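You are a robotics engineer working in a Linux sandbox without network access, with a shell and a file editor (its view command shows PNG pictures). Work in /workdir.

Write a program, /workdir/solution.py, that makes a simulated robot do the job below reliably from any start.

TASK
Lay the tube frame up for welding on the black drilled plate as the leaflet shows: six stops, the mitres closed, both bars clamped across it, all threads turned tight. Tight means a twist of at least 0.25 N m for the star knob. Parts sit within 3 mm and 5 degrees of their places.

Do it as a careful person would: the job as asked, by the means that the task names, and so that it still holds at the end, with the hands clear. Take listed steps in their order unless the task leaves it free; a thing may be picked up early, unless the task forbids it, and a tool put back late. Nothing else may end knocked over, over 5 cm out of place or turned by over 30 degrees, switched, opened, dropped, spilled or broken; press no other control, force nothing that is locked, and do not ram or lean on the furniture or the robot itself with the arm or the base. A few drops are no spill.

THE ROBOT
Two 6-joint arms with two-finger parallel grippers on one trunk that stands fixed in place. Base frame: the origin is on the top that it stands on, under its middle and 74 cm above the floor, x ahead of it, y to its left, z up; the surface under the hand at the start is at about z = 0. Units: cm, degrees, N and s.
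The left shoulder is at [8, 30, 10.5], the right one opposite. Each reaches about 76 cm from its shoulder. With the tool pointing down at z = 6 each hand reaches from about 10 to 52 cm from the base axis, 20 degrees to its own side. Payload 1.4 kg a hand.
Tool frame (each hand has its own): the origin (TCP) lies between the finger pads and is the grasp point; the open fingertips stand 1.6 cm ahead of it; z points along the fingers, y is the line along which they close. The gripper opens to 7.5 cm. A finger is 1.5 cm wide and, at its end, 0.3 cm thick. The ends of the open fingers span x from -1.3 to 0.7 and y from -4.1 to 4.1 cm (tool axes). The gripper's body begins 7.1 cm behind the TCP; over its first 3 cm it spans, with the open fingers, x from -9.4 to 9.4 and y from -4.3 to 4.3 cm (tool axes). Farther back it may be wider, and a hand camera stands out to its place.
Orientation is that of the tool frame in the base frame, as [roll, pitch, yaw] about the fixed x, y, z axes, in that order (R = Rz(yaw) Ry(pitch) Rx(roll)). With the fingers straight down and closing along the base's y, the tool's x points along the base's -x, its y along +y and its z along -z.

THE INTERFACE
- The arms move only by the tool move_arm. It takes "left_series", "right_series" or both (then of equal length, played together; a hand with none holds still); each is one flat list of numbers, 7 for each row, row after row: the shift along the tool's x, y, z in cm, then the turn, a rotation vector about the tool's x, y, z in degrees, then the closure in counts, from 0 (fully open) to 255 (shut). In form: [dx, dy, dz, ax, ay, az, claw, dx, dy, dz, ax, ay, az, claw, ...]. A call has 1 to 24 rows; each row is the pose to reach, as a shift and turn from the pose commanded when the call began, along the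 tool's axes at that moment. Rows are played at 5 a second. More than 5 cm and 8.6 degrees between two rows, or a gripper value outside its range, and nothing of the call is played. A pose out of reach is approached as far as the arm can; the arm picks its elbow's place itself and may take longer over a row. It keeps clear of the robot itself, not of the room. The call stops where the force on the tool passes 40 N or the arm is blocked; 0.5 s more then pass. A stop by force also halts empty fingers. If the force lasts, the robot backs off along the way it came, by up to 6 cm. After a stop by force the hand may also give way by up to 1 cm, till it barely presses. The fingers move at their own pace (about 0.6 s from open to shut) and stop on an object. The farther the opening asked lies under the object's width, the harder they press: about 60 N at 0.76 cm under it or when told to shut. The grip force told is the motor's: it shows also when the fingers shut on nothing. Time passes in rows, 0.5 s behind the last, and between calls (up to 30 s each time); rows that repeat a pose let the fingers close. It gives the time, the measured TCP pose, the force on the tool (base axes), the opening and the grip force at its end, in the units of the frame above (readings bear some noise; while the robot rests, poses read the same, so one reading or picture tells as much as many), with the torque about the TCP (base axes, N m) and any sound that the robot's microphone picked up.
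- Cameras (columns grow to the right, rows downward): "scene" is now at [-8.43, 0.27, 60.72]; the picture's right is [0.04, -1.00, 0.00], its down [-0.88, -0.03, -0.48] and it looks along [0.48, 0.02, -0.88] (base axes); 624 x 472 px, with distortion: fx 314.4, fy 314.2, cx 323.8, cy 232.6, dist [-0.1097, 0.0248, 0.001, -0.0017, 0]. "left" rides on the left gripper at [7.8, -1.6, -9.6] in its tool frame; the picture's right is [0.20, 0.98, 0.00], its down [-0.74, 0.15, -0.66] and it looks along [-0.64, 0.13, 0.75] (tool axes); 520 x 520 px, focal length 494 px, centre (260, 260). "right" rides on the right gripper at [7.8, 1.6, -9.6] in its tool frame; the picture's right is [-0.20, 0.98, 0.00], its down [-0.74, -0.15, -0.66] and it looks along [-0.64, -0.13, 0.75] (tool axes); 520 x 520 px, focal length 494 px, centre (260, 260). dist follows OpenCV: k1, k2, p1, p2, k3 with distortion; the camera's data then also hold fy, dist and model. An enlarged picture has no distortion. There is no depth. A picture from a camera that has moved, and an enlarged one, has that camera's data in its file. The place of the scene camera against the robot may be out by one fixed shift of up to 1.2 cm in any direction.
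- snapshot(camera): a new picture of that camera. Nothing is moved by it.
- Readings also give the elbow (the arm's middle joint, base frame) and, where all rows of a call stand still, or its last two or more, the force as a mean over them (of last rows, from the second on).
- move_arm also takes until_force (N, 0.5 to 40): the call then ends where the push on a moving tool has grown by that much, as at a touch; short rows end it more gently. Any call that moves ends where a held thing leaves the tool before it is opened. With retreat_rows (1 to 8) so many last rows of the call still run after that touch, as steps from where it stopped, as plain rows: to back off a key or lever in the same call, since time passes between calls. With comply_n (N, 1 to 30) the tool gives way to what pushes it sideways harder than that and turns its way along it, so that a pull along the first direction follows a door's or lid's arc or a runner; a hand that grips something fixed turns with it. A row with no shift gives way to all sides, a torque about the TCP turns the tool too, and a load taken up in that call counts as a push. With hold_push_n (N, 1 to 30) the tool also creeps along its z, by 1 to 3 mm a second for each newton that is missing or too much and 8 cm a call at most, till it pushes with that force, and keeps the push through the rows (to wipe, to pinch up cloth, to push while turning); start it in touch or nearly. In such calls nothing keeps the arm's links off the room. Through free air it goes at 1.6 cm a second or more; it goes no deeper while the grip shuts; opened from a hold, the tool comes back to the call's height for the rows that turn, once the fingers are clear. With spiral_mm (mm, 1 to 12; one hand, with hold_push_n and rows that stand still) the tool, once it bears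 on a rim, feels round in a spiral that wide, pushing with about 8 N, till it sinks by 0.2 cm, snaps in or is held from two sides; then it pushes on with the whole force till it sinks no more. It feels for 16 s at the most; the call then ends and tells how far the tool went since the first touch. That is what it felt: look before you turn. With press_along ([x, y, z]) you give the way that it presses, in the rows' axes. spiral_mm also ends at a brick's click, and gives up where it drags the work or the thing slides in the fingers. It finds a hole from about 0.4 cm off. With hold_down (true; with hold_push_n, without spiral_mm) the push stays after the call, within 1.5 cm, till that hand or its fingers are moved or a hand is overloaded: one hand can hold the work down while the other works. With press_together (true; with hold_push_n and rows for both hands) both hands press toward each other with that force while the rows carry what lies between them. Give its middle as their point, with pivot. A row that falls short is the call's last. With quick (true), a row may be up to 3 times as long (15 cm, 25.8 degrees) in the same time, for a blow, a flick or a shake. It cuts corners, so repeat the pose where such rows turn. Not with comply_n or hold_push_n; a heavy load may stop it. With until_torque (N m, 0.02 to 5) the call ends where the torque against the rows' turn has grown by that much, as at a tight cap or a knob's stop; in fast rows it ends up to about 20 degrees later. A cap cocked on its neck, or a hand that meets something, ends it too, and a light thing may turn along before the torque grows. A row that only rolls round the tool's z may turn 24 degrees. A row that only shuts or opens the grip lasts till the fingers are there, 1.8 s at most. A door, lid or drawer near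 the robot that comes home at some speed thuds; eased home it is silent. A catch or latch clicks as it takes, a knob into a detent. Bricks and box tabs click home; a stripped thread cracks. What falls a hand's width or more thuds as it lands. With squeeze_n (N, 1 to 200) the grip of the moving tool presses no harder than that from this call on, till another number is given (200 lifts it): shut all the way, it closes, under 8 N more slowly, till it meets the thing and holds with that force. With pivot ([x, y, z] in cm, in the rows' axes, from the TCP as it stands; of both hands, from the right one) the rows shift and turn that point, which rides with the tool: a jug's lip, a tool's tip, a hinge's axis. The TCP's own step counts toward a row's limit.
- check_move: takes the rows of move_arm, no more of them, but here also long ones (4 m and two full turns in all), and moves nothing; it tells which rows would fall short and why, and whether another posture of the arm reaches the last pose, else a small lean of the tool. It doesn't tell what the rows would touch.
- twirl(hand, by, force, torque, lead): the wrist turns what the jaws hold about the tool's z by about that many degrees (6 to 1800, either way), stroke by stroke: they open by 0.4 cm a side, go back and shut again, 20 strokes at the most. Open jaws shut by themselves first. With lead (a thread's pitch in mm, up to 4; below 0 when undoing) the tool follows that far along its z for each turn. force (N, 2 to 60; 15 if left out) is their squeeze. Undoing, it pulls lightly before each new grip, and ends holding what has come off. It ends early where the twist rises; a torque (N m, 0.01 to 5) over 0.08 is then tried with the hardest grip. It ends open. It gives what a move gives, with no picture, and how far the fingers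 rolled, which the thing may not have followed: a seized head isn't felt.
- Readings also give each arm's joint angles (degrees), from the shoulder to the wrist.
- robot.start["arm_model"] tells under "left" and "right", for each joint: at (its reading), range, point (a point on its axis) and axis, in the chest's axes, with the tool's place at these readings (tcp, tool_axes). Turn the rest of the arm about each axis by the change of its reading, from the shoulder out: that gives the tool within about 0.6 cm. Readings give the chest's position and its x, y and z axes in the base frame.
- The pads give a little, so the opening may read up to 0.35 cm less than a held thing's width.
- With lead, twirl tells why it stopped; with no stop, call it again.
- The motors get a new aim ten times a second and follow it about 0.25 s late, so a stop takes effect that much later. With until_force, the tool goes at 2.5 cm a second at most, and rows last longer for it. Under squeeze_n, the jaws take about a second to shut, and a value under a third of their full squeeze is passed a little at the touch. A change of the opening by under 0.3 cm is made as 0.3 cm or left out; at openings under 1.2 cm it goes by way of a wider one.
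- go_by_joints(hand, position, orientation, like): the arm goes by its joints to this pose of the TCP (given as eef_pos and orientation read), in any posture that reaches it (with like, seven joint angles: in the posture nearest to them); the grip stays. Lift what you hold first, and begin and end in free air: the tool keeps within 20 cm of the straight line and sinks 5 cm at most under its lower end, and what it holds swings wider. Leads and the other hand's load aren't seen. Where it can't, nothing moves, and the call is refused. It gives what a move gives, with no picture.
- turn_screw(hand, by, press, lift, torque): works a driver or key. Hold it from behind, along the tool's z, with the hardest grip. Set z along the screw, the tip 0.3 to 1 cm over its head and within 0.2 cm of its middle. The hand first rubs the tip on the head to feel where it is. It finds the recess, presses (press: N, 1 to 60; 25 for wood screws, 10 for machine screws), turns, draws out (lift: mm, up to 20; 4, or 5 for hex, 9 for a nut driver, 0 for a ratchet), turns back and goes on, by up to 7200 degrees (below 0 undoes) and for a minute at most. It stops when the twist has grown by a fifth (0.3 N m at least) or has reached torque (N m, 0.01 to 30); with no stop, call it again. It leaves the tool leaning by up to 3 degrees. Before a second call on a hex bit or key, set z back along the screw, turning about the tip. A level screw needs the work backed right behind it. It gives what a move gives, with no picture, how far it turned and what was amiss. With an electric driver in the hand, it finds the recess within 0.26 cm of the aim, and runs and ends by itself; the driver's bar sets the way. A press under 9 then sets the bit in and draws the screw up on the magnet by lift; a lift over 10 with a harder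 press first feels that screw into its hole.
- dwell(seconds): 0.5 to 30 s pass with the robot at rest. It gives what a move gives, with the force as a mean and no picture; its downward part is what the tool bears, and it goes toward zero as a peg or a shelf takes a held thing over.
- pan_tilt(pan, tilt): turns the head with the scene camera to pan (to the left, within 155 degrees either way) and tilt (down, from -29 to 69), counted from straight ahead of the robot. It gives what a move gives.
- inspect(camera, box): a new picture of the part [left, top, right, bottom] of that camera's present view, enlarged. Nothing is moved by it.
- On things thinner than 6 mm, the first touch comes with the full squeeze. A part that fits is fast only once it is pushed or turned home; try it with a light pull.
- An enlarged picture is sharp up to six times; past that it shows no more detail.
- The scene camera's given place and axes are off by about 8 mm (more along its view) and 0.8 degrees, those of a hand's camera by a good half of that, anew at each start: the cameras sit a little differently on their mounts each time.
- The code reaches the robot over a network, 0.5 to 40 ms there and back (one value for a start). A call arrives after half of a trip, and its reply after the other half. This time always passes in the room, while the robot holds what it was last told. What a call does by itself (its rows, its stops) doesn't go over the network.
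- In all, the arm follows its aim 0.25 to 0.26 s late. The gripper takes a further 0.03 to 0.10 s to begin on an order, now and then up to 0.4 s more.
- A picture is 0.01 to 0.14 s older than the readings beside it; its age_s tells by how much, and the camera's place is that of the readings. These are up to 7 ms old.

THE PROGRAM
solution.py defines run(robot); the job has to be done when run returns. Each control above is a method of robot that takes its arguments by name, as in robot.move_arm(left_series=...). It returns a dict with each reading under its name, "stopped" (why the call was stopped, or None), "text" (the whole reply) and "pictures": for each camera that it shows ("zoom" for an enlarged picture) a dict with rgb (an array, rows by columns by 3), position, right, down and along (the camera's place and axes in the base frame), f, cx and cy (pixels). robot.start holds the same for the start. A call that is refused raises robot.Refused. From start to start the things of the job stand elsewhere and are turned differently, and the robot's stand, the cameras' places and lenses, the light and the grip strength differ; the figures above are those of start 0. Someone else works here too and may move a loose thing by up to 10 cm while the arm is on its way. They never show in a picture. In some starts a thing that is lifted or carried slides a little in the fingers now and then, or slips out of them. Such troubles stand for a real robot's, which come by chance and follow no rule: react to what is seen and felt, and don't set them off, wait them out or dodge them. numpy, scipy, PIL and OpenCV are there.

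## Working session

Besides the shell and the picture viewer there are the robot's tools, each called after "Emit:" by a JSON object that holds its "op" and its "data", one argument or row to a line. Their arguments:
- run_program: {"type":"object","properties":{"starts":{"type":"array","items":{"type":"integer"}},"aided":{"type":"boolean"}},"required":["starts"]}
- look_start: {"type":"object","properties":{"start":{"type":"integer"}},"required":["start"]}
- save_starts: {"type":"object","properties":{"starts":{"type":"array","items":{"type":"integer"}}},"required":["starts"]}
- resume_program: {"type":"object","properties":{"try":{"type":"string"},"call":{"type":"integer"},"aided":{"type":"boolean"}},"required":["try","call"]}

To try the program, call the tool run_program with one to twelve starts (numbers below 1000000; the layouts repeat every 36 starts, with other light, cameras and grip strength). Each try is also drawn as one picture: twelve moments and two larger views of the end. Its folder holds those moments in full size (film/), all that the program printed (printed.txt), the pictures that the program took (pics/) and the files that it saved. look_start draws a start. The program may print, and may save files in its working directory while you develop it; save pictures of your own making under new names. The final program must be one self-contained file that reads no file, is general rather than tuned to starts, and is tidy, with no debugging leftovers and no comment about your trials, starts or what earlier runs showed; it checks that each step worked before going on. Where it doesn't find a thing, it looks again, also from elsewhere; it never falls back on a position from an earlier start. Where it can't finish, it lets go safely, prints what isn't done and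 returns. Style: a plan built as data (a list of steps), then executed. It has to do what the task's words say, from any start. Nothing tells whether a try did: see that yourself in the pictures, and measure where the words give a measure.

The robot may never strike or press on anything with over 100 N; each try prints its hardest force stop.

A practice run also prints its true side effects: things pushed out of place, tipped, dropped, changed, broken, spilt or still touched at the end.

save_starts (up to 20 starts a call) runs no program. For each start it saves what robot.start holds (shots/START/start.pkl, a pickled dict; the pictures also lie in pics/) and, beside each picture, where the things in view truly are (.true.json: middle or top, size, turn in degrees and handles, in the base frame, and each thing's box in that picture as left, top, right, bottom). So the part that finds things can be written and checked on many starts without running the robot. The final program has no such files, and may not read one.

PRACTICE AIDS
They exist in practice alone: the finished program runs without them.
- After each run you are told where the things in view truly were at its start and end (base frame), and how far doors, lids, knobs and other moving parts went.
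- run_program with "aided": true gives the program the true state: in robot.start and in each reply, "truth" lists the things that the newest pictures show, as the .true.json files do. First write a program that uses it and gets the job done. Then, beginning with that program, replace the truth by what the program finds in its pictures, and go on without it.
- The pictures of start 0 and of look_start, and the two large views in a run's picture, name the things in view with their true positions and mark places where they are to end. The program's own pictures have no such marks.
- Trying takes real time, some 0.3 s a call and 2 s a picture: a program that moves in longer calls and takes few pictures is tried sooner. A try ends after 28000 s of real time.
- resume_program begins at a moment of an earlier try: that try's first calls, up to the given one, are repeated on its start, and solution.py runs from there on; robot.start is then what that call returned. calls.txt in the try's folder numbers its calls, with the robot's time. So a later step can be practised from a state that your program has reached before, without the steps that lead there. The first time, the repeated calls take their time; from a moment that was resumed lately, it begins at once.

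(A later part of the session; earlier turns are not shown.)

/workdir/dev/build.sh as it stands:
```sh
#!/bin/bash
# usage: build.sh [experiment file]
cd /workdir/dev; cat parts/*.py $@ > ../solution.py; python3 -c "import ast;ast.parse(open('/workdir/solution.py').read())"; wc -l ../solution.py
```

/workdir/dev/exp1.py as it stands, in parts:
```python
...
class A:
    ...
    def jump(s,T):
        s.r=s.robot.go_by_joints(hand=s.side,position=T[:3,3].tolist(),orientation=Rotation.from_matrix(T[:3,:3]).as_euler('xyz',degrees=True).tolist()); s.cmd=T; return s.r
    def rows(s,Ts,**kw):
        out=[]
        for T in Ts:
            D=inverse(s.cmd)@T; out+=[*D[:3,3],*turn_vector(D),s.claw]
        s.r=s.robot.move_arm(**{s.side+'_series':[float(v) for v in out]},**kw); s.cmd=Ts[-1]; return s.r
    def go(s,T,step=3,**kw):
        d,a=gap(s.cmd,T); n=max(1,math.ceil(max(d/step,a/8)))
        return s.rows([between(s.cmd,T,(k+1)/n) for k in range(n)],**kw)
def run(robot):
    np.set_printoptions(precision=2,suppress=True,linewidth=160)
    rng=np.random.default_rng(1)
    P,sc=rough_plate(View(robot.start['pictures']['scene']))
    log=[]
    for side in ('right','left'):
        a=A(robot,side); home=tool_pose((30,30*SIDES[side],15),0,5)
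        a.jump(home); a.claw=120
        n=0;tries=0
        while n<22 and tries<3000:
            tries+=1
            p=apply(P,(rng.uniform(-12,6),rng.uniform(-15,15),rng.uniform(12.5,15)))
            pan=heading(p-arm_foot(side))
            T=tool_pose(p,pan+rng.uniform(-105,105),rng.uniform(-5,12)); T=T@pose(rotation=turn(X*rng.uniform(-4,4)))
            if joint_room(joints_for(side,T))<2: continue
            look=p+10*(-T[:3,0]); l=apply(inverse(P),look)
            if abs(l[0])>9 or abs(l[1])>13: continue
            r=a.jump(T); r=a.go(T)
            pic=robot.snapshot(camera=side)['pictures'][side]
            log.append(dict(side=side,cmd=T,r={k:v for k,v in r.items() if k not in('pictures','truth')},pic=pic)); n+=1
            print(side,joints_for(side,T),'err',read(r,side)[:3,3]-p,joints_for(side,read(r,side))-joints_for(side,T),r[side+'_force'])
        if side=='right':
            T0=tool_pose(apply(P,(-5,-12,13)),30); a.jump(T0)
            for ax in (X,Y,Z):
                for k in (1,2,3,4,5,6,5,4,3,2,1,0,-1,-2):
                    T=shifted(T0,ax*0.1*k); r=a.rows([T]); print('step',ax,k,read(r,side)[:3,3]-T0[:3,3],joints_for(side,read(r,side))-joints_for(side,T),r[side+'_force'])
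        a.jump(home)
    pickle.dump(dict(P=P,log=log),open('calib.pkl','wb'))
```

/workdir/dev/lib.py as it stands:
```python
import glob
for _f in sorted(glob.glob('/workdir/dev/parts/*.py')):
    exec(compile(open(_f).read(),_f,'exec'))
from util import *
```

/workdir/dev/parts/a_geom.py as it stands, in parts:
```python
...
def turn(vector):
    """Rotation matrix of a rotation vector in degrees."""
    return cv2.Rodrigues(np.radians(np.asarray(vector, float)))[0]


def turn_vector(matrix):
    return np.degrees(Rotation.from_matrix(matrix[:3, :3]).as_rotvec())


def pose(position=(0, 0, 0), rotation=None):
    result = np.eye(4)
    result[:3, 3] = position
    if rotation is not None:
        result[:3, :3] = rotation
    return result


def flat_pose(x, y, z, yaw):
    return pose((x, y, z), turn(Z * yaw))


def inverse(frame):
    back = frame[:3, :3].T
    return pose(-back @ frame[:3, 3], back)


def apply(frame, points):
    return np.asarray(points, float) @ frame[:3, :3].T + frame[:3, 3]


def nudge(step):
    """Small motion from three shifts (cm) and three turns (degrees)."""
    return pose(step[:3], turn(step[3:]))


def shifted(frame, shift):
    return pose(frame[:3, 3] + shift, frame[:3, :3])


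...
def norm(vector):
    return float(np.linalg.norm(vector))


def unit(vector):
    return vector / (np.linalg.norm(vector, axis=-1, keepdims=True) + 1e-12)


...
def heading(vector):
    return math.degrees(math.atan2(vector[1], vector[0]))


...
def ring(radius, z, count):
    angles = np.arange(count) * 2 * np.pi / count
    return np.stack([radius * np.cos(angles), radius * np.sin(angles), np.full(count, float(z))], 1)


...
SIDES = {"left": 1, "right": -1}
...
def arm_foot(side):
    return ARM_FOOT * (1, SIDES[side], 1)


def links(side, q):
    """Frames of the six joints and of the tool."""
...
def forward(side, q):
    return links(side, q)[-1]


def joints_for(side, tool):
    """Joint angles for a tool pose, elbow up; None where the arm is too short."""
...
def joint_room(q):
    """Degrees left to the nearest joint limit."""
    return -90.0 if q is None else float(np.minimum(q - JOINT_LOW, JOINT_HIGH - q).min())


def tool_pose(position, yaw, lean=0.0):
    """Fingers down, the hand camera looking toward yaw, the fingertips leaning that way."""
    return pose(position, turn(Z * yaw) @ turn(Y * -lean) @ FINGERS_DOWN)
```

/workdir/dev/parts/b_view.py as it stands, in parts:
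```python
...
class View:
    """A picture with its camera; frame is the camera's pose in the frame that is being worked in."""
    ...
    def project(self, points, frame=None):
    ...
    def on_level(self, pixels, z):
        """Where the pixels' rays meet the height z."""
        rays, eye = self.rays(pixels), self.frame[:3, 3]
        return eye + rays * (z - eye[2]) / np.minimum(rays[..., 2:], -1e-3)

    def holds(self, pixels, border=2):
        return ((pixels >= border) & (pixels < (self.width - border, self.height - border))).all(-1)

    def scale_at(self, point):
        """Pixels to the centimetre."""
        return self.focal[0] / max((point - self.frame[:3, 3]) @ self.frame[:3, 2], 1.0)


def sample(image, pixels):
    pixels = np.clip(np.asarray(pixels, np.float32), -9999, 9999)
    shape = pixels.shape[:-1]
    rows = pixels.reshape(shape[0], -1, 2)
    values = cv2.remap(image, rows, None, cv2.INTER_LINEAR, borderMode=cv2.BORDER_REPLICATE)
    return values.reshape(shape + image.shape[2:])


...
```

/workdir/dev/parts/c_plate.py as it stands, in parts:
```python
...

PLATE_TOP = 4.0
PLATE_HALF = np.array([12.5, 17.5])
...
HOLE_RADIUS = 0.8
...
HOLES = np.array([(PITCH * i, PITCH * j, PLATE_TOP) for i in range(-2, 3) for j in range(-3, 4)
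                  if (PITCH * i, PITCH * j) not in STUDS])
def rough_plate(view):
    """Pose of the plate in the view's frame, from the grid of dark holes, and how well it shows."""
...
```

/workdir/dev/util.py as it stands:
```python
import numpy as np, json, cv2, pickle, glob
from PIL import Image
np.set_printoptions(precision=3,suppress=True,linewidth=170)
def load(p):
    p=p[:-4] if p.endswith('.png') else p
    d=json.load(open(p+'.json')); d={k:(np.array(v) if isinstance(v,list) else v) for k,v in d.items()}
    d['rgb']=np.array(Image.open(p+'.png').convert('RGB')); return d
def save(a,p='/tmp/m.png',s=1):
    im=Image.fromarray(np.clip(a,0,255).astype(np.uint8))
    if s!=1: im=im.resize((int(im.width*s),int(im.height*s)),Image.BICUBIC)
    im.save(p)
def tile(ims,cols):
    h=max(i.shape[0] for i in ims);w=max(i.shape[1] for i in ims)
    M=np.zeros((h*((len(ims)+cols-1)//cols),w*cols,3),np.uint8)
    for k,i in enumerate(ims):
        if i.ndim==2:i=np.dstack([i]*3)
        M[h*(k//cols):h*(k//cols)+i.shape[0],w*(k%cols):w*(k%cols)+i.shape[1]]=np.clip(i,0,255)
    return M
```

View /tmp/m.png

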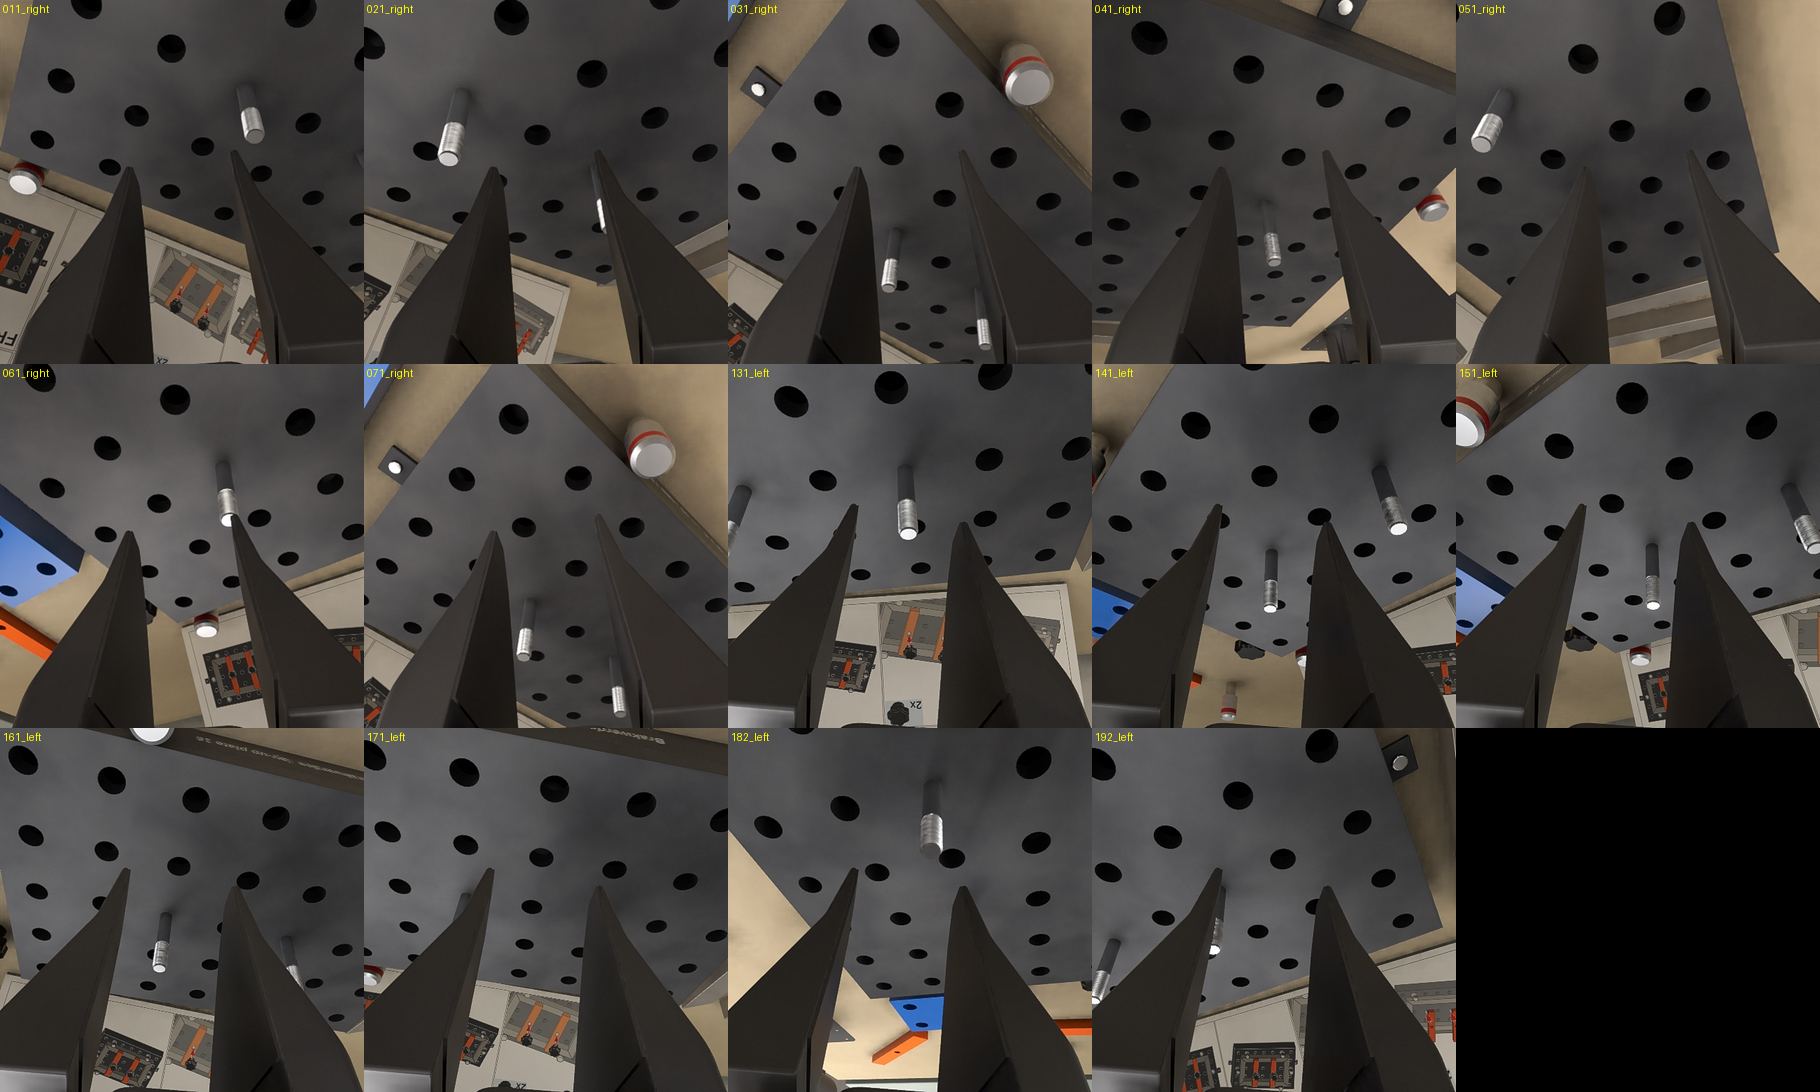

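```bash
cd /workdir/dev; cat >> parts/b_view.py <<'E'

def solve(residual, start, spread, scale, rounds=6):
    """Robust Gauss-Newton fit of parameters that are believed within spread of zero."""
    value, spread = np.array(start, float), np.asarray(spread, float)
    for _ in range(rounds):
        error = residual(value)
        slope = np.stack([(residual(value + 1e-3 * axis) - error) / 1e-3 for axis in np.eye(len(value))], 1)
        weight = 1 / (scale ** 2 + error ** 2) / (1 + (error / (3 * scale)) ** 2)
        normal = slope.T @ (slope * weight[:, None]) + np.diag(spread ** -2.0)
        step = np.linalg.solve(normal, slope.T @ (weight * error) + value / spread ** 2)
        value -= step
        if np.abs(step).max() < 1e-3:
            break
    return value, normal


def find_edges(image, pixels, normals, reach, rising=0, floor=1.0):
    """Offset along each normal of the best edge within reach, and whether there is one.

    rising: 1 where the picture must grow along the normal, -1 where it must fall, 0 for any change.
    """
    steps = np.arange(-reach - 1.0, reach + 1.01, 0.5)
    profile = sample(image, pixels[:, None] + normals[:, None] * steps[:, None])
    slope = (profile[:, 4:] - profile[:, :-4]) / 2
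    if slope.ndim == 3:
        slope = np.linalg.norm(slope, axis=2) / math.sqrt(slope.shape[2])
    else:
        rising = np.broadcast_to(rising, len(pixels))[:, None]
        slope = np.where(rising == 0, np.abs(slope), slope * rising)
    steps = steps[2:-2]
    peak = (slope[:, 1:-1] >= slope[:, :-2]) & (slope[:, 1:-1] > slope[:, 2:])
    best = (peak * slope[:, 1:-1] * (1 - 0.5 * (steps[1:-1] / reach) ** 2)).argmax(1) + 1
    row = np.arange(len(pixels))
    before, top, after = slope[row, best - 1], slope[row, best], slope[row, best + 1]
    offset = steps[best] + 0.25 * np.clip((before - after) / np.minimum(before - 2 * top + after, -1e-6), -2, 2)
    return offset, peak[row, best - 1] & (top > floor)


def normals_of(pixels, ahead, inside):
    """Unit normals of an outline at pixels, which runs on toward ahead; they point away from inside."""
    normals = unit(ahead - pixels)[:, ::-1] * (1, -1)
    return normals * np.sign(((pixels - inside) * normals).sum(1, keepdims=True) + 1e-9)

E
cat >> parts/c_plate.py <<'E'

def dark_spots(view):
    """Middles of the round black spots that could be holes; the view's frame is the plate's."""
    size = int(min(view.scale_at(view.on_level(np.array([view.width / 2, view.height * 0.2]), PLATE_TOP)), 45) * 2.2) | 1
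    smooth = cv2.GaussianBlur(view.grey, (0, 0), max(0.6, size / 60))
    ground = cv2.morphologyEx(smooth, cv2.MORPH_CLOSE, np.ones((size, size), np.uint8))
    spots = []
    for share in (0.3, 0.45, 0.6):
        mask = (smooth < share * np.minimum(ground, 110)).astype(np.uint8)
        for outline in cv2.findContours(mask, cv2.RETR_LIST, cv2.CHAIN_APPROX_NONE)[0]:
            outline = outline[:, 0].astype(float)
            if len(outline) < 10 or not view.holds(outline, 1).all():
                continue
            flat = view.on_level(outline, PLATE_TOP)[:, :2].astype(np.float32)
            middle, sides, _ = cv2.fitEllipse(flat * 100)
            sides = np.array(sides) / 100
            fill = cv2.contourArea(flat) / (np.pi / 4 * sides.prod() + 1e-9)
            if 1.0 < sides.min() and sides.max() < 2.3 and sides.max() < 1.5 * sides.min() and abs(fill - 1) < 0.08:
                pixel = view.project(np.append(np.array(middle) / 100, PLATE_TOP))
                if all(norm(pixel - other) > 5 for other in spots):
                    spots.append(pixel)
    return np.array(spots).reshape(-1, 2)


def match_holes(view, anchor, spread, empty):
    """Camera pose that lays the hole grid on the dark spots; it turns about the anchor point."""
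    spots = dark_spots(view)
    if len(spots) < 3:
        return None
    pivot, first = pose(anchor), view.frame

    def camera(step):
        return pivot @ nudge(step) @ inverse(pivot) @ first

    seen = view.on_level(spots, PLATE_TOP)
    order = np.argsort(np.linalg.norm(seen - anchor, axis=1))
    starts = [np.zeros(6)]
    for point in seen[order[:4]]:
        shift = empty[np.linalg.norm(empty - point, axis=1).argmin()] - point
        starts.append(np.append(shift, (0, 0, 0)))
    best = (0.0, None)
    for step in starts:
        for count, gate in ((3, 1.6), (5, 1.4), (8, 1.0), (40, 0.7), (40, 0.3)):
            view.frame = camera(step)
            apart = np.linalg.norm(view.on_level(spots[order[:count]], PLATE_TOP)[:, None] - empty, axis=2)
            close = apart.min(1) < gate
            pixels, holes = spots[order[:count]][close], empty[apart.argmin(1)][close]
            if len(holes):
                step, _ = solve(lambda s: (view.project(holes, camera(s)) - pixels).ravel(), step, spread, 4 * gate, 4)
        score = len(holes) - 0.15 * ((step / spread) ** 2).sum()
        if len(holes) >= 3 and score > best[0]:
            best = (score, camera(step))
    view.frame = first
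    return best[1]


def fit_holes(view, anchor, spread, empty=HOLES, rough=True):
    """Moves the view's camera so that the rims of the holes fit; gives the count of holes that bear it out."""
    first, pivot = view.frame, pose(anchor)
    matched = match_holes(view, anchor, spread, empty) if rough else first
    if matched is None:
        return 0
    change = inverse(pivot) @ matched @ inverse(first) @ pivot
    step = np.append(change[:3, 3], turn_vector(change))

    def camera(s):
        return pivot @ nudge(s) @ inverse(pivot) @ first

    rim = ring(HOLE_RADIUS, 0, 20)
    points = (empty[:, None] + rim).reshape(-1, 3)
    ahead = (empty[:, None] + rim + 0.01 * np.cross(Z, rim)).reshape(-1, 3)
    middles = np.repeat(empty, len(rim), 0)
    facing = -unit(points - matched[:3, 3])[:, 2] > 0.3
    step = np.append(step, 0.0)
    for reach, scale in ((5, 1.5), (3, 0.6), (2, 0.4)):
        frame = camera(step[:6])
        pixels = view.project(points, frame)
        normals = normals_of(pixels, view.project(ahead, frame), view.project(middles, frame))
        offset, found = find_edges(view.grey, pixels, normals, reach, 1, 2.0)
        dark, light = (sample(view.grey, pixels + normals * (offset[:, None] + d)) for d in (-2.5, 2.5))
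        found &= view.holds(pixels, reach + 3) & facing & (dark < 0.6 * light)
        found &= np.repeat(found.reshape(len(empty), -1).mean(1) > 0.45, len(rim))
        if found.sum() < 30:
            return 0
        target, normal, used = (pixels + normals * offset[:, None])[found], normals[found], points[found]

        def residual(s):
            return ((view.project(used, camera(s[:6])) - target) * normal).sum(1) + s[6]

        step, view.certainty = solve(residual, step, np.append(spread, 0.5), scale)
    good = np.zeros(len(points), bool)
    good[found] = np.abs(residual(step)) < 0.9
    view.frame, view.misfit = camera(step[:6]), float(np.median(np.abs(residual(step))))
    view.bias = step[6]
    return int((good.reshape(len(empty), -1).mean(1) > 0.5).sum())

E
cat > cal1.py <<'E'
from lib import *
import time,sys
def read(r,side): return pose(r[side+'_eef_pos'],Rotation.from_euler('xyz',r[side+'_orientation'],degrees=True).as_matrix())
for run in sys.argv[1:]:
    D=pickle.load(open(f'../runs/{run}/calib.pkl','rb')); P=D['P']; out=[]
    for e in D['log']:
        v=View(e['pic']); v.frame=inverse(P)@v.told; T=read(e['r'],e['side']); a=apply(inverse(P),T[:3,3]); a[2]-=3
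        t=time.time(); n=fit_holes(v,a,np.array([1,1,1,4,4,4.]))
        if n:
            mount=inverse(T)@v.told; Tt=P@v.frame@inverse(mount)
            print(e['side'],n,'%.2f %.2f %.2fs'%(v.misfit,v.bias,time.time()-t),joints_for(e['side'],T).round(0),'dp',(Tt[:3,3]-T[:3,3]).round(2),'dr',turn_vector(Tt[:3,:3]@T[:3,:3].T).round(1),'dq',(joints_for(e['side'],Tt)-joints_for(e['side'],T)).round(1))
            out.append(dict(side=e['side'],T=T,cam=P@v.frame,told=v.told,cmd=e['cmd'],r=e['r']))
        else: print('fail')
    pickle.dump(out,open(f'/tmp/cal_{run}.pkl','wb'))
E
python3 cal1.py 004_start2; python3 cal1.py 004_start8 | cut -c1-30 | paste - - - -
```

```text
right 15 0.10 0.01 0.06s [ 45.  18.  78.  83.  -5. -43.] dp [ 1.12 -1.23 -0.6 ] dr [-3.7  3.  -1.8] dq [-2.6  4.3 -3.8  4.1 -0.6  0.7]
right 18 0.13 -0.00 0.03s [41. 15. 84. 76.  2. 53.] dp [ 1.55 -2.53 -0.81] dr [-3.8  3.9 -1.7] dq [-4.6  4.5 -3.7  4.6 -0.4  3. ]
right 14 0.10 -0.00 0.03s [41. 30. 60. 84. -2.  1.] dp [ 1.09 -1.93 -0.68] dr [-3.4  3.5 -2. ] dq [-3.   4.4 -4.8  5.1 -0.4  1.1]
right 16 0.13 -0.10 0.04s [37.  4. 96. 75.  7. 44.] dp [ 1.27  2.62 -0.76] dr [-3.6  4.1 -1.7] dq [  2.3  10.8 -10.5   4.7  -0.4  -4. ]
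right 13 0.12 0.04 0.03s [ 43.  13.  88.  78.  -0. -34.] dp [ 1.09 -1.37 -0.5 ] dr [-3.6  3.2 -1.9] dq [-2.9  4.1 -3.2  3.9 -0.6  1. ]
right 14 0.11 -0.05 0.03s [51. 27. 69. 72.  1. -1.] dp [ 1.31 -2.44 -1.03] dr [-4.4  3.3 -2. ] dq [-3.5  3.2 -2.3  4.6 -0.2  1.6]
right 17 0.11 -0.02 0.03s [ 47.  10.  90.  73.  -4. -22.] dp [ 0.96 -1.79 -0.81] dr [-3.9  3.3 -1.6] dq [-3.3  3.3 -1.7  3.3 -0.2  1.7]
right 19 0.12 -0.07 0.03s [53. 13. 86. 82. -4. 11.] dp [ 1.62  2.49 -0.3 ] dr [-4.1  2.5 -2. ] dq [  0.2  11.8 -14.    7.2  -0.3  -2.2]
right 17 0.11 -0.04 0.03s [51. 10. 93. 75. -4.  5.] dp [ 1.36  2.62 -0.52] dr [-4.2  2.9 -1.6] dq [  0.9  11.5 -12.7   6.4  -0.3  -2.5]
right 12 0.12 -0.00 0.03s [55. 24. 75. 82.  1. 19.] dp [ 1.86  2.28 -0.36] dr [-4.5  2.4 -2. ] dq [ -0.2  13.6 -19.   10.4  -0.6  -1.8]
right 16 0.12 -0.07 0.04s [40. 12. 86. 79.  6. 31.] dp [ 1.3   2.64 -0.56] dr [-3.8  3.7 -1.8] dq [  1.9  11.4 -13.    6.6  -0.4  -3.7]
right 19 0.14 -0.05 0.03s [32. 23. 75. 83.  7. 94.] dp [ 2.07  2.79 -0.85] dr [-3.3  4.1 -1.6] dq [  1.9  14.9 -20.6  10.5  -0.3  -3.6]
right 15 0.12 -0.02 0.03s [43. 23. 74. 83.  7. 90.] dp [ 2.45  2.4  -0.94] dr [-4.1  3.6 -1.8] dq [  0.3  15.9 -22.1  11.5  -0.4  -2.1]
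right 18 0.12 -0.02 0.03s [48. 17. 82. 78.  0.  4.] dp [ 1.29  2.68 -0.53] dr [-4.   3.2 -2. ] dq [  1.2  12.2 -15.2   8.1  -0.3  -3.1]
right 12 0.11 0.01 0.03s [56. 30. 62. 84.  5. 25.] dp [ 1.99  2.14 -0.6 ] dr [-4.6  2.4 -1.9] dq [ -0.5  17.5 -27.3  14.8  -0.6  -1.4]
right 18 0.14 -0.08 0.03s [30. 23. 72. 79.  8. 63.] dp [ 1.4   2.6  -1.01] dr [-3.1  4.6 -2. ] dq [  2.2  13.1 -17.3   9.2  -0.6  -4.2]
right 11 0.11 -0.03 0.03s [58. 27. 68. 83.  0. 25.] dp [ 1.87  2.25 -0.58] dr [-4.6  2.4 -1.6] dq [ -0.5  15.2 -22.3  12.2  -0.4  -1.1]
right 15 0.10 0.03 0.03s [ 42.  21.  74.  80.  -3. -64.] dp [ 1.1  -0.78 -0.96] dr [-3.7  3.5 -1.6] dq [-1.8  5.7 -5.8  5.2 -0.5  0.2]
right 15 0.12 0.03 0.03s [ 44.  22.  74.  83.   0. -65.] dp [ 1.36 -0.94 -0.73] dr [-4.   3.2 -2. ] dq [-2.2  5.6 -6.1  5.5 -0.8  0.2]
right 12 0.11 -0.01 0.03s [54. 22. 77. 77.  4. 12.] dp [ 1.67  2.27 -0.58] dr [-4.7  2.8 -1.9] dq [ -0.   13.1 -17.6   9.8  -0.5  -1.9]
right 17 0.09 -0.05 0.03s [51. 10. 92. 77. -3.  4.] dp [ 1.36  2.68 -0.43] dr [-4.2  2.8 -1.6] dq [  0.9  11.5 -12.8   6.4  -0.3  -2.6]
right 14 0.10 0.01 0.03s [ 44.  21.  74.  79.  -4. -35.] dp [ 0.92 -1.35 -0.8 ] dr [-3.7  3.3 -1.7] dq [-2.4  4.2 -3.7  4.4 -0.3  0.7]
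left 13 0.11 0.07 0.03s [-58.  28.  65.  81.  -1. -12.] dp [ 1.04  0.11 -0.77] dr [ 0.7 -2.1  1.2] dq [ 0.5  0.3  1.3 -2.2  2.2  0.5]
left 13 0.14 0.12 0.03s [-42.  21.  78.  76.   5.  22.] dp [ 1.02 -0.08 -0.73] dr [ 0.9 -1.7  1.3] dq [ 0.2  1.2  0.  -1.8  1.9  0.9]
left 14 0.14 0.13 0.03s [-40.  12.  89.  78.   3.  26.] dp [ 1.05 -0.13 -0.73] dr [ 1.  -1.9  1.1] dq [ 0.1  1.2  0.  -2.   2.   1. ]
left 13 0.13 0.10 0.03s [-36.   9.  92.  69.   3.   2.] dp [ 1.03  0.04 -0.66] dr [ 1.  -1.6  1.4] dq [ 0.3  1.1  0.2 -2.   1.9  0.8]
left 15 0.12 0.06 0.04s [-50.  20.  77.  78.  -3. -12.] dp [ 1.18  0.21 -0.71] dr [ 1.  -2.   1.5] dq [ 0.7  0.7  0.6 -1.9  2.2  0.6]
left 16 0.13 0.07 0.03s [-51.  22.  76.  73.  -4.   1.] dp [ 1.18  0.17 -0.78] dr [ 1.  -1.9  1.6] dq [ 0.7  0.9  0.5 -1.8  2.2  0.6]
left 15 0.14 0.04 0.03s [-36.  22.  74.  85.  -9. -69.] dp [ 1.45  0.36 -0.63] dr [ 1.3 -1.9  1.2] dq [ 0.8  1.4 -0.4 -1.9  2.2  0.4]
left 16 0.14 0.07 0.03s [-54.  24.  72.  78.  -1.   8.] dp [ 1.06  0.06 -0.79] dr [ 0.8 -1.9  1.4] dq [ 0.5  0.7  0.7 -1.9  2.1  0.7]
left 18 0.12 0.06 0.03s [-42.  23.  72.  80.  -4. -22.] dp [ 1.16  0.21 -0.69] dr [ 1.2 -1.8  1.3] dq [ 0.5  1.   0.2 -1.8  2.2  0.6]
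left 20 0.21 0.02 0.03s [-33.  11.  91.  78. -12. -71.] dp [ 1.48  0.38 -0.6 ] dr [ 1.4 -1.9  1.1] dq [ 0.9  1.5 -0.5 -1.9  2.2  0.2]
left 18 0.13 0.06 0.03s [-56.  29.  62.  85.  -1.  55.] dp [ 1.   -0.3  -0.89] dr [ 0.8 -1.8  1.4] dq [ 0.2  1.1  0.1 -1.5  2.   1.1]
left 17 0.18 -0.00 0.03s [-40.   6.  96.  78.  -2. -55.] dp [ 1.4   0.33 -0.54] dr [ 1.  -2.2  1.1] dq [ 1.   1.1  0.2 -2.3  2.2  0.1]
left 21 0.12 0.03 0.03s [-39.  25.  67.  86.  -3. -98.] dp [ 1.65  0.21 -0.48] dr [ 0.8 -2.1  1.2] dq [ 0.9  1.7 -1.1 -1.8  1.9  0.2]
left 19 0.12 0.05 0.03s [-53.  15.  83.  75.   3.  49.] dp [ 1.06 -0.23 -0.8 ] dr [ 0.7 -1.7  1.5] dq [ 0.4  1.2  0.2 -1.7  1.9  0.9]
left 22 0.14 0.02 0.03s [-35.  16.  84.  78.   2. -90.] dp [ 1.61  0.29 -0.38] dr [ 0.8 -2.1  1.2] dq [ 1.   1.6 -0.8 -2.1  1.9  0.1]
left 11 0.11 0.11 0.03s [-39.  19.  79.  83.   9.  87.] dp [ 1.4  -0.4  -0.73] dr [ 0.6 -1.7  1.4] dq [ 0.2  2.1 -1.2 -1.6  1.5  1.2]
left 15 0.13 0.01 0.03s [-42.  24.  74.  83. -12. -77.] dp [ 1.67  0.43 -0.68] dr [ 1.2 -2.1  1.4] dq [ 1.2  1.5 -0.5 -1.8  2.2  0.3]
left 12 0.12 0.13 0.03s [-35.  26.  70.  86.   3.  71.] dp [ 1.16 -0.49 -0.77] dr [ 1.  -1.6  1.1] dq [-0.3  2.  -1.5 -1.2  1.7  1.4]
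left 11 0.13 0.09 0.03s [-45.   9.  94.  79.  -1.  87.] dp [ 1.33 -0.4  -0.82] dr [ 0.9 -1.8  1.3] dq [ 0.2  1.9 -0.8 -1.8  1.9  1.1]
left 14 0.13 0.15 0.03s [-37.  13.  87.  76.   1.  -6.] dp [ 1.04  0.11 -0.61] dr [ 1.1 -1.8  1.2] dq [ 0.4  1.   0.1 -1.9  2.   0.7]
left 17 0.16 0.07 0.03s [-45.  21.  77.  74.  -8. -44.] dp [ 1.4   0.38 -0.69] dr [ 1.1 -1.9  1.6] dq [ 1.   1.1  0.1 -1.8  2.2  0.3]
left 12 0.11 0.07 0.03s [-47.  26.  67.  84.   8.  58.] dp [ 1.17 -0.27 -0.8 ] dr [ 0.6 -1.7  1.5] dq [ 0.3  1.4 -0.3 -1.7  1.8  1.1]
right 14 0.11 0.08 0.04s [ 48.	right 16 0.13 0.01 0.04s [43. 	right 14 0.10 -0.03 0.04s [ 58	right 12 0.11 0.05 0.03s [43. 
right 18 0.14 -0.04 0.03s [ 40	right 12 0.12 0.05 0.03s [ 46.	right 13 0.12 0.02 0.03s [53. 	right 19 0.12 0.02 0.03s [ 50.
right 16 0.12 -0.04 0.03s [57.	right 17 0.12 -0.05 0.03s [55.	right 10 0.12 0.00 0.03s [58. 	right 20 0.12 -0.02 0.03s [43.
right 15 0.14 -0.01 0.03s [33.	right 9 0.13 0.15 0.03s [55. 3	right 12 0.14 0.14 0.03s [45. 	right 13 0.14 0.06 0.03s [41. 
right 16 0.11 0.01 0.03s [51. 	right 8 0.10 0.07 0.03s [59. 2	right 16 0.12 -0.03 0.03s [31.	right 11 0.09 0.03 0.03s [61. 
right 13 0.12 0.06 0.03s [ 44.	right 12 0.13 0.05 0.03s [ 46.	left 14 0.11 -0.01 0.03s [-41.	left 14 0.12 -0.02 0.03s [-63.
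left 16 0.12 -0.07 0.03s [-38.	left 18 0.12 -0.06 0.03s [-41.	left 19 0.13 -0.05 0.03s [-36.	left 13 0.13 0.03 0.03s [-47. 
left 11 0.12 -0.05 0.03s [-62.	left 14 0.10 -0.01 0.03s [-46.	left 14 0.13 0.02 0.03s [-45. 	left 14 0.14 -0.00 0.03s [-40.
left 15 0.11 -0.07 0.03s [-54.	left 15 0.11 -0.03 0.03s [-55.	left 19 0.13 -0.07 0.03s [-39.	left 16 0.10 -0.06 0.03s [-58.
left 13 0.11 -0.00 0.03s [-38.	left 18 0.12 -0.07 0.03s [-46.	left 17 0.14 -0.12 0.03s [-37.	left 17 0.09 -0.06 0.03s [-60.
left 16 0.15 -0.09 0.03s [-44.	left 18 0.13 -0.01 0.03s [-42.	left 18 0.11 -0.08 0.03s [-58.	left 19 0.15 -0.03 0.03s [-39.
```

```bash
cd /workdir/dev; cat > cal2.py <<'E'
from lib import *
import sys
for run in sys.argv[1:]:
    out=pickle.load(open(f'/tmp/cal_{run}.pkl','rb')); P=pickle.load(open(f'../runs/{run}/calib.pkl','rb'))['P']
    for e in out:
        e['q']=joints_for(e['side'],e['T']); e['mount']=inverse(e['T'])@e['told']
        Tt=e['cam']@inverse(e['mount']); e['dp']=Tt[:3,3]-e['T'][:3,3]
    for side in SIDES:
        es=[e for e in out if e['side']==side]
        ref=es[0]['dp']
        for e in es:
            k=np.round((e['dp']-ref)[:2]/5); e['cam']=shifted(e['cam'],-5*P[:3,:2]@k)
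        m=np.mean([e['mount'][:3,3] for e in es],0)
        for e in es: e['mount']=pose(m,es[0]['mount'][:3,:3])
    def tau(side,q):
        L=links(side,q); masses=[(1.47,apply(L[1],(0,0,13))),(0.98,apply(L[2],(12,0,5))),(0.47,apply(L[3],(0,0,-5))),(0.4,L[4][:3,3]),(0.8,apply(L[5],(0,0,-6)))]
        ax=[Z,L[1][:3,1],L[2][:3,1],L[3][:3,1],L[4][:3,0],L[5][:3,2]]
        return np.array([sum(np.cross(p-L[j][:3,3],-Z*mm*9.81)@ax[j] for mm,p in masses[max(j-1,0):])/100 for j in range(6)])
    for e in out: e['tau']=tau(e['side'],e['q']); e['lag']=e['q']-joints_for(e['side'],e['cmd'])
    for name,sp_k,sp_b in (('offsets',1e-4,1e-4),('flex',1,1e-4),('flex+lash',1,1)):
        def res(x):
            Pl=flat_pose(x[0],x[1],x[2],x[3]); r=[]
            for e in out:
                o=x[4:28] if e['side']=='right' else x[28:52]
                q=e['q']+o[:6]+o[12:18]*e['tau']+o[18:24]*np.tanh(e['lag']/0.1)
                cam=forward(e['side'],q)@e['mount']@nudge(o[6:12])
                c2=P@Pl@inverse(P)@e['cam']
                Ta,Tb=cam@inverse(e['mount']),c2@inverse(e['mount'])
                r+=[*(Ta[:3,3]-Tb[:3,3])/0.05,*turn_vector(Ta[:3,:3]@Tb[:3,:3].T)/0.15]
            sp=np.r_[2,2,.3,2,np.tile(np.r_[[3]*6,[.4]*3,[.5]*3,[sp_k]*6,[sp_b]*6],2)]
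            return np.r_[r,x/sp]
        s=least_squares(res,np.zeros(52)); r=s.fun[:-52].reshape(-1,6)*np.r_[[.05]*3,[.15]*3]
        print(run,name,'rms',r.std(0),'\n plate',s.x[:4],'\n R',s.x[4:28].round(2),'\n L',s.x[28:].round(2))
E
python3 cal2.py 004_start2 004_start8
```

```text
004_start2 offsets rms [0.057 0.06  0.048 0.135 0.103 0.134] 
 plate [-2.194 -1.003  1.025 -2.265] 
 R [-2.34 -0.17  1.39  3.89 -0.49 -1.69 -0.   -0.31 -1.06 -0.02  0.03  0.06  0.    0.    0.    0.    0.    0.    0.    0.   -0.    0.    0.    0.  ] 
 L [-2.76 -0.05 -0.12 -0.61  1.92  1.6   0.05 -0.05 -0.47  0.11  0.25  0.14  0.    0.    0.    0.    0.   -0.    0.   -0.    0.    0.    0.   -0.  ]
004_start2 flex rms [0.055 0.058 0.038 0.091 0.09  0.133] 
 plate [-2.292 -0.916  0.761 -2.173] 
 R [-2.16 -0.36 -0.58  3.88 -0.47 -1.78  0.01 -0.49 -0.85 -0.07  0.03  0.06  0.    0.03  0.36  0.67  1.54 -0.    0.    0.   -0.    0.    0.    0.  ] 
 L [-2.79 -1.12 -0.51 -0.65  1.91  1.72  0.05 -0.27 -0.24  0.03  0.24  0.13 -0.    0.09  0.14  0.61  1.71  0.    0.    0.   -0.    0.    0.   -0.  ]
004_start2 flex+lash rms [0.027 0.02  0.033 0.082 0.074 0.051] 
 plate [-2.251 -0.982  0.637 -2.287] 
 R [-2.25 -0.49  0.03  4.27 -0.48 -1.79  0.01 -0.71 -0.65 -0.07  0.02  0.05  0.    0.05  0.16  0.86  0.52  0.    0.17  0.05 -0.    0.05  0.08  0.02] 
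 L [-2.81 -0.87 -0.74 -0.51  1.91  1.64  0.06 -0.39 -0.15  0.01  0.23  0.13 -0.    0.09  0.11  0.69  1.3   0.    0.14  0.02  0.01  0.01  0.06  0.01]
004_start8 offsets rms [0.05  0.051 0.053 0.109 0.083 0.122] 
 plate [2.074 0.668 0.781 0.256] 
 R [ 0.86  0.39 -0.3  -2.06 -1.94 -0.22  0.23  0.73  0.43 -0.17  0.02 -0.05 -0.    0.    0.    0.    0.    0.    0.   -0.    0.    0.    0.    0.  ] 
 L [ 0.58  0.09 -0.04 -1.46 -0.65  1.22  0.14  0.18 -0.32  0.04  0.19  0.06 -0.    0.    0.    0.    0.   -0.    0.   -0.    0.    0.    0.   -0.  ]
004_start8 flex rms [0.049 0.047 0.042 0.08  0.061 0.121] 
 plate [1.892 0.712 0.614 0.352] 
 R [ 1.1  -0.4   0.32 -2.42 -1.92 -0.36  0.24  0.71  0.47 -0.17  0.   -0.06 -0.    0.07 -0.01  0.27  0.71 -0.    0.   -0.    0.    0.    0.    0.  ] 
 L [ 0.43 -1.01 -0.72 -1.55 -0.64  1.46  0.12  0.05 -0.18  0.    0.18  0.05  0.    0.09  0.21  0.21  1.44 -0.    0.    0.    0.    0.    0.   -0.  ]
004_start8 flex+lash rms [0.028 0.027 0.042 0.077 0.059 0.073] 
 plate [1.925 0.661 0.528 0.364] 
 R [ 1.02 -0.29 -0.28 -2.15 -1.93 -0.27  0.23  0.53  0.59 -0.17  0.02 -0.05 -0.    0.06  0.05  0.32  0.5   0.    0.16 -0.01  0.01  0.01  0.01 -0.01] 
 L [ 0.41 -0.83 -0.7  -1.73 -0.63  1.5   0.12  0.05 -0.19  0.    0.18  0.05  0.    0.08  0.22  0.14  1.15 -0.    0.12  0.01  0.02  0.02  0.05  0.02]
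```

```bash
cd /workdir/dev; python3 - <<'E'
from lib import *
d=pickle.load(open('../shots/0/start.pkl','rb'))
P,_=rough_plate(View(d['pictures']['scene']))
v=View(load('../runs/001_start0/pics/006_zoom.png')); v.frame=inverse(P)@v.told
n=fit_holes(v,np.array([0,0,4.]),np.array([2,2,2,2,2,2.])); print(n,v.misfit,v.bias,v.frame,inverse(P)@v.told)
print(np.sqrt(np.diag(np.linalg.inv(v.certainty))))
im=cv2.resize((255*(v.rgb/255)**.6).astype(np.uint8),None,fx=3,fy=3,interpolation=cv2.INTER_CUBIC)
def dot(p,c=(255,0,0)):
    u=(v.project(np.array(p,float))+.5)*3-.5; cv2.circle(im,(int(round(u[0])),int(round(u[1]))),1,c,-1)
for y in (-17.5,17.5):
    for z in (4,3,2,1,0,-1): dot((-12.5,y,z))
    dot((12.5,y,4))
for y in (-5,5):
    for z in (4,5,6,7,8,9,10,11): dot((0,y,z))
save(im)
E
```

```text
33 0.0749689071971253 0.039267102072078015 [[  0.03   -0.875   0.483 -37.919]
 [ -0.999  -0.019   0.026  -5.737]
 [ -0.014  -0.484  -0.875  60.562]
 [  0.      0.      0.      1.   ]] [[  0.036  -0.877   0.478 -37.43 ]
 [ -0.999  -0.032   0.017  -5.063]
 [ -0.     -0.479  -0.878  60.72 ]
 [  0.      0.      0.      1.   ]]
[0.006 0.002 0.009 0.022 0.023 0.012 0.016]
```

View /tmp/m.png

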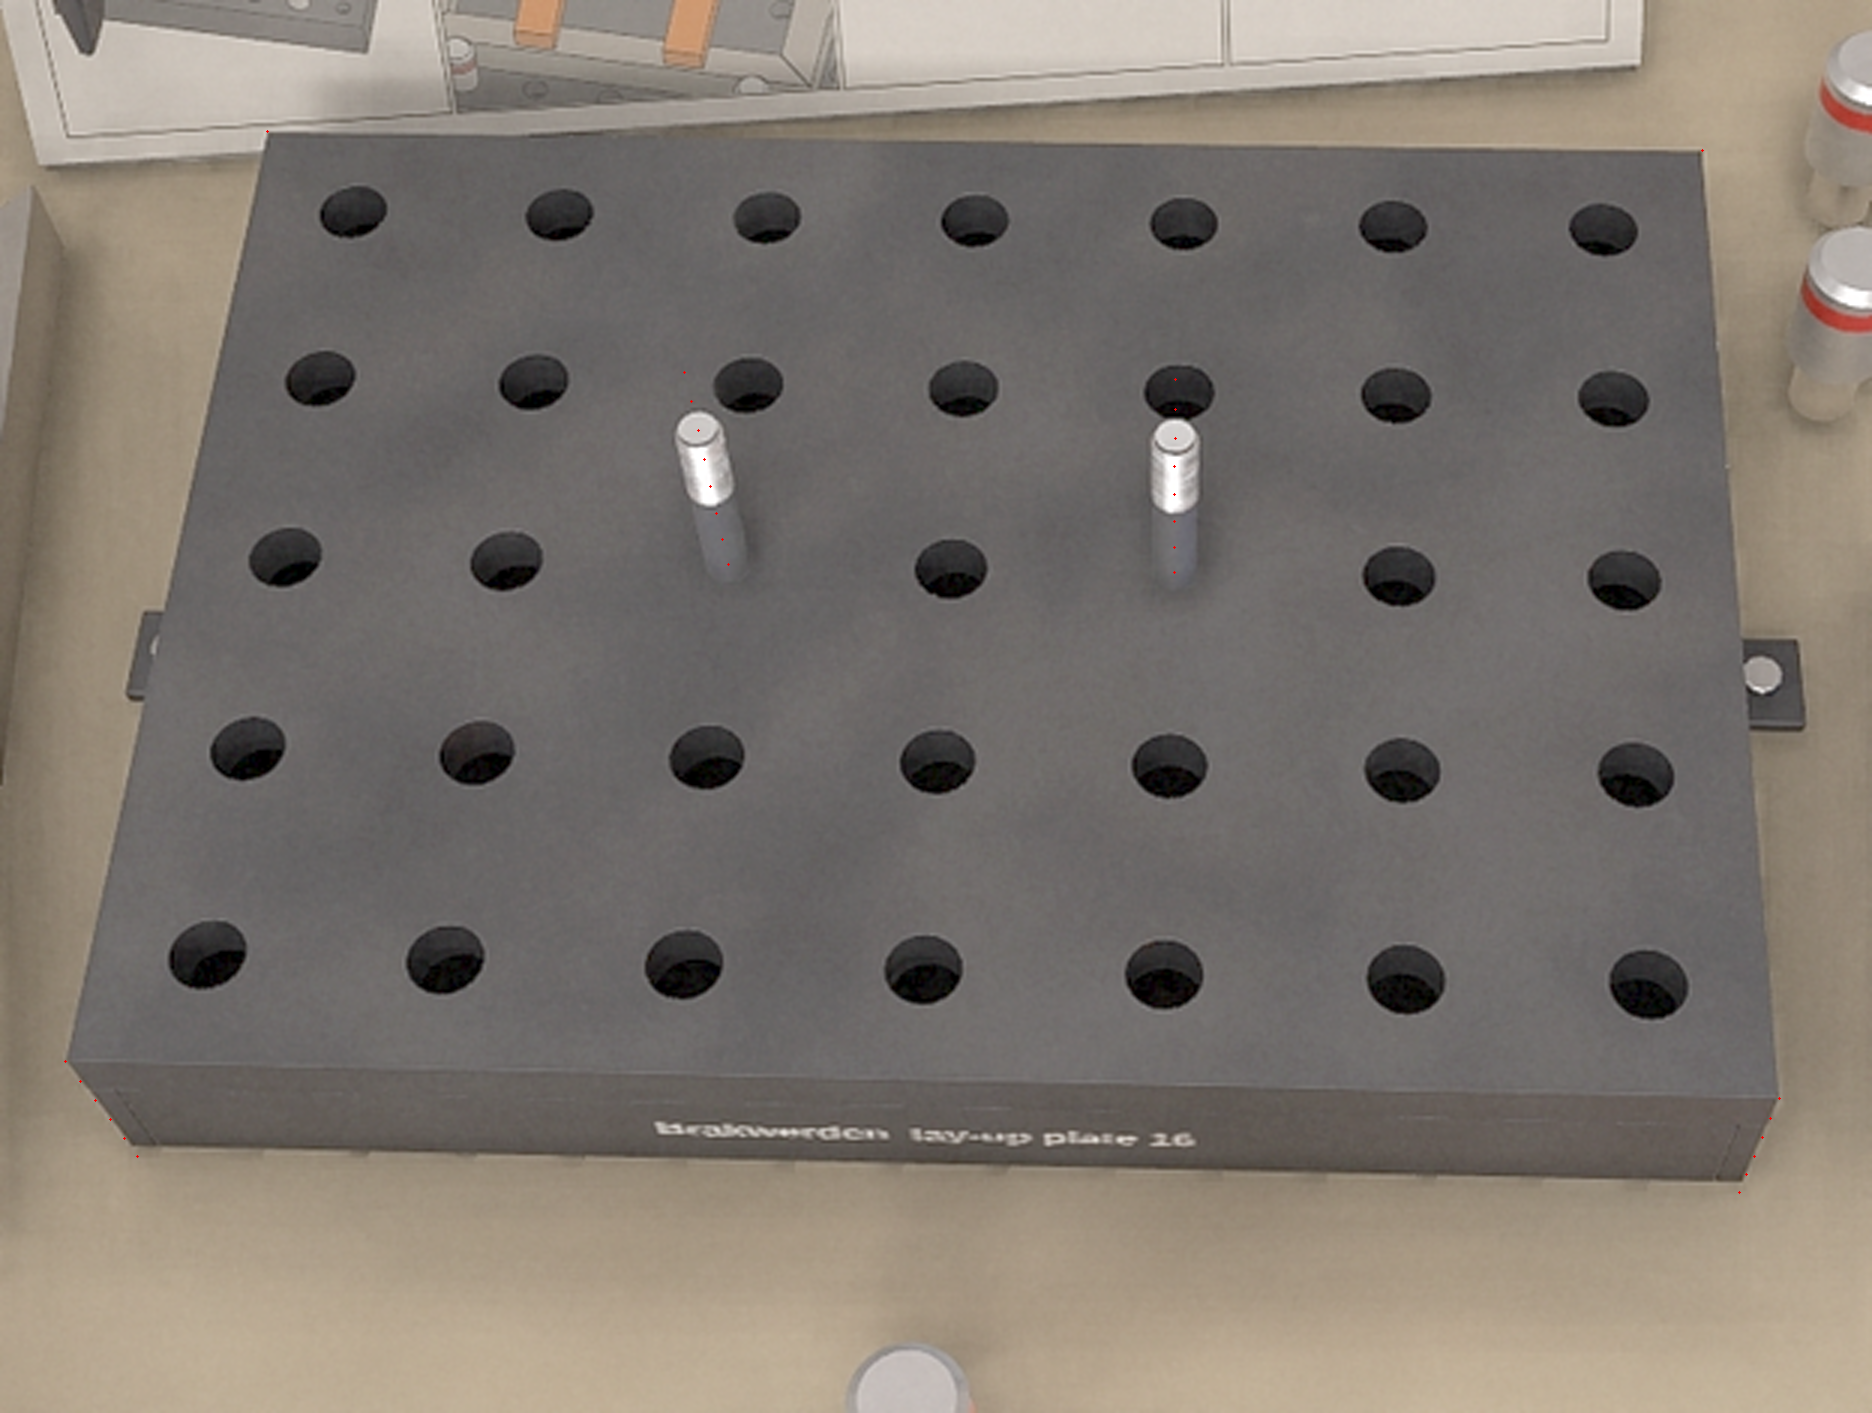

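```bash
cd /workdir/dev; sed -i 's/^PLATE_TOP = 4.0/PLATE_TOP = 4.4/' parts/c_plate.py
python3 - <<'E'
s=open('/workdir/dev/exp1.py').read()
head=s[:s.index('def run(robot)')]
open('/workdir/dev/exph.py','w').write(head)
open('/workdir/dev/exp2.py','w').write('''
def box_around(view,p,half):
    u=view.project(np.array(p,float)); s=view.scale_at(np.array(p,float))*half
    return [int(max(0,u[0]-s)),int(max(0,u[1]-s*0.75)),int(min(view.width,u[0]+s)),int(min(view.height,u[1]+s*0.75))]
def run(robot):
    np.set_printoptions(precision=2,suppress=True,linewidth=160)
    rng=np.random.default_rng(2)
    sv=View(robot.start['pictures']['scene'])
    P,sc=rough_plate(sv)
    log=[];fing=[];scene=[]
    arms={s:A(robot,s) for s in SIDES}
    for s in SIDES: arms[s].jump(tool_pose((8,58*SIDES[s],20),90*SIDES[s],15))
    r=robot.inspect(camera='scene',box=box_around(sv,apply(P,(0,0,4)),21)); scene.append((r['pictures']['zoom'],r['truth']))
    truth=robot.snapshot(camera='scene'); scene.append((truth['pictures']['scene'],truth['truth']));truth=truth['truth']
    for t in truth:
        if t['name']!='frame leaflet':
            r=robot.inspect(camera='scene',box=box_around(sv,t['centre'],17 if 'tube' in t['name'] else 11)); scene.append((r['pictures']['zoom'],t))
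    for side in ('right','left'):
        a=arms[side]; home=tool_pose((8,58*SIDES[side],20),90*SIDES[side],15)
        a.jump(tool_pose((22,12*SIDES[side],16),-70*SIDES[side],0))
        a.jump(tool_pose((10,2*SIDES[side],14),-100*SIDES[side],-5) if side=='xx' else tool_pose((25,50*SIDES[side],14),-20*SIDES[side],-5))
        for claw in (0,85,170,255,0):
            a.claw=claw; r=a.rows([a.cmd]*4); fing.append((side,r[side+'_opening'],read(r,side),robot.snapshot(camera=side)['pictures'][side]))
        a.claw=255
        n=0;tries=0
        while n<26 and tries<30000:
            tries+=1
            p=apply(P,(rng.uniform(-20,5),rng.uniform(-22,22),rng.uniform(14,19)))
            pan=heading(p-arm_foot(side))
            T=tool_pose(p,pan+rng.uniform(-110,110),rng.uniform(-15,18)); T=T@pose(rotation=turn(X*rng.uniform(-18,18)))
            q=joints_for(side,T)
            if joint_room(q)<2 or norm((p-arm_foot(side))[:2])<20: continue
            cam=apply(T,(7.8,0,-9.6)); d=T[:3,:3]@np.array([-.45,0,.89]); l=apply(inverse(P),cam+d*(cam[2]-4.4)/-d[2])
            if abs(l[0])>7 or abs(l[1])>12: continue
            try: r=a.jump(T); r=a.go(T)
            except robot.Refused as e: print(e); continue
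            pic=robot.snapshot(camera=side)['pictures'][side]
            log.append(dict(side=side,cmd=T,r={k:v for k,v in r.items() if k not in('pictures','truth')},pic=pic)); n+=1
        if side=='right':
            LAG=np.array([0.25,0.55,0.5,0.3,0.25,0.25])
            for name in ('plain','dither','dither2','dither3','ff'):
                errs=[];dq=[]; g=np.random.default_rng(5)
                T0=tool_pose((32,-12,14),40); a.jump(T0)
                for k in range(10):
                    T=shifted(T0,g.uniform(-.5,.5,3)); q=joints_for(side,T)
                    if name=='plain': rows=[T]
                    if name=='dither': rows=[forward(side,q+LAG*f) for f in (2.5,-2.2,1.9,-1.6,1.3,-1.0,.7,-.4,0)]
                    if name=='dither2': rows=[forward(side,q+LAG*f) for f in (2.5,2.5,-2,-2,1.5,1.5,-1.2,-1.2,.9,.9,0)]
                    if name=='dither3': rows=[forward(side,q+LAG*f) for f in (-3,-3,-2,-1,0,.5,1,1,1,0)]
                    if name=='ff':
                        now=joints_for(side,read(a.r,side)); rows=[forward(side,q+LAG*np.clip((q-now)/0.1,-1,1))]*3+[T]
                    r=a.rows(rows); errs.append(read(r,side)[:3,3]-T[:3,3]); dq.append(joints_for(side,read(r,side))-q)
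                print(name,'mean',np.mean(errs,0),'std',np.std(errs,0),'dq',np.mean(dq,0),np.std(dq,0))
        a.jump(home)
    pickle.dump(dict(P=P,log=log,fing=fing,scene=scene),open('calib.pkl','wb'))
''')
E
./build.sh exph.py exp2.py
```

```text
464 ../solution.py
```

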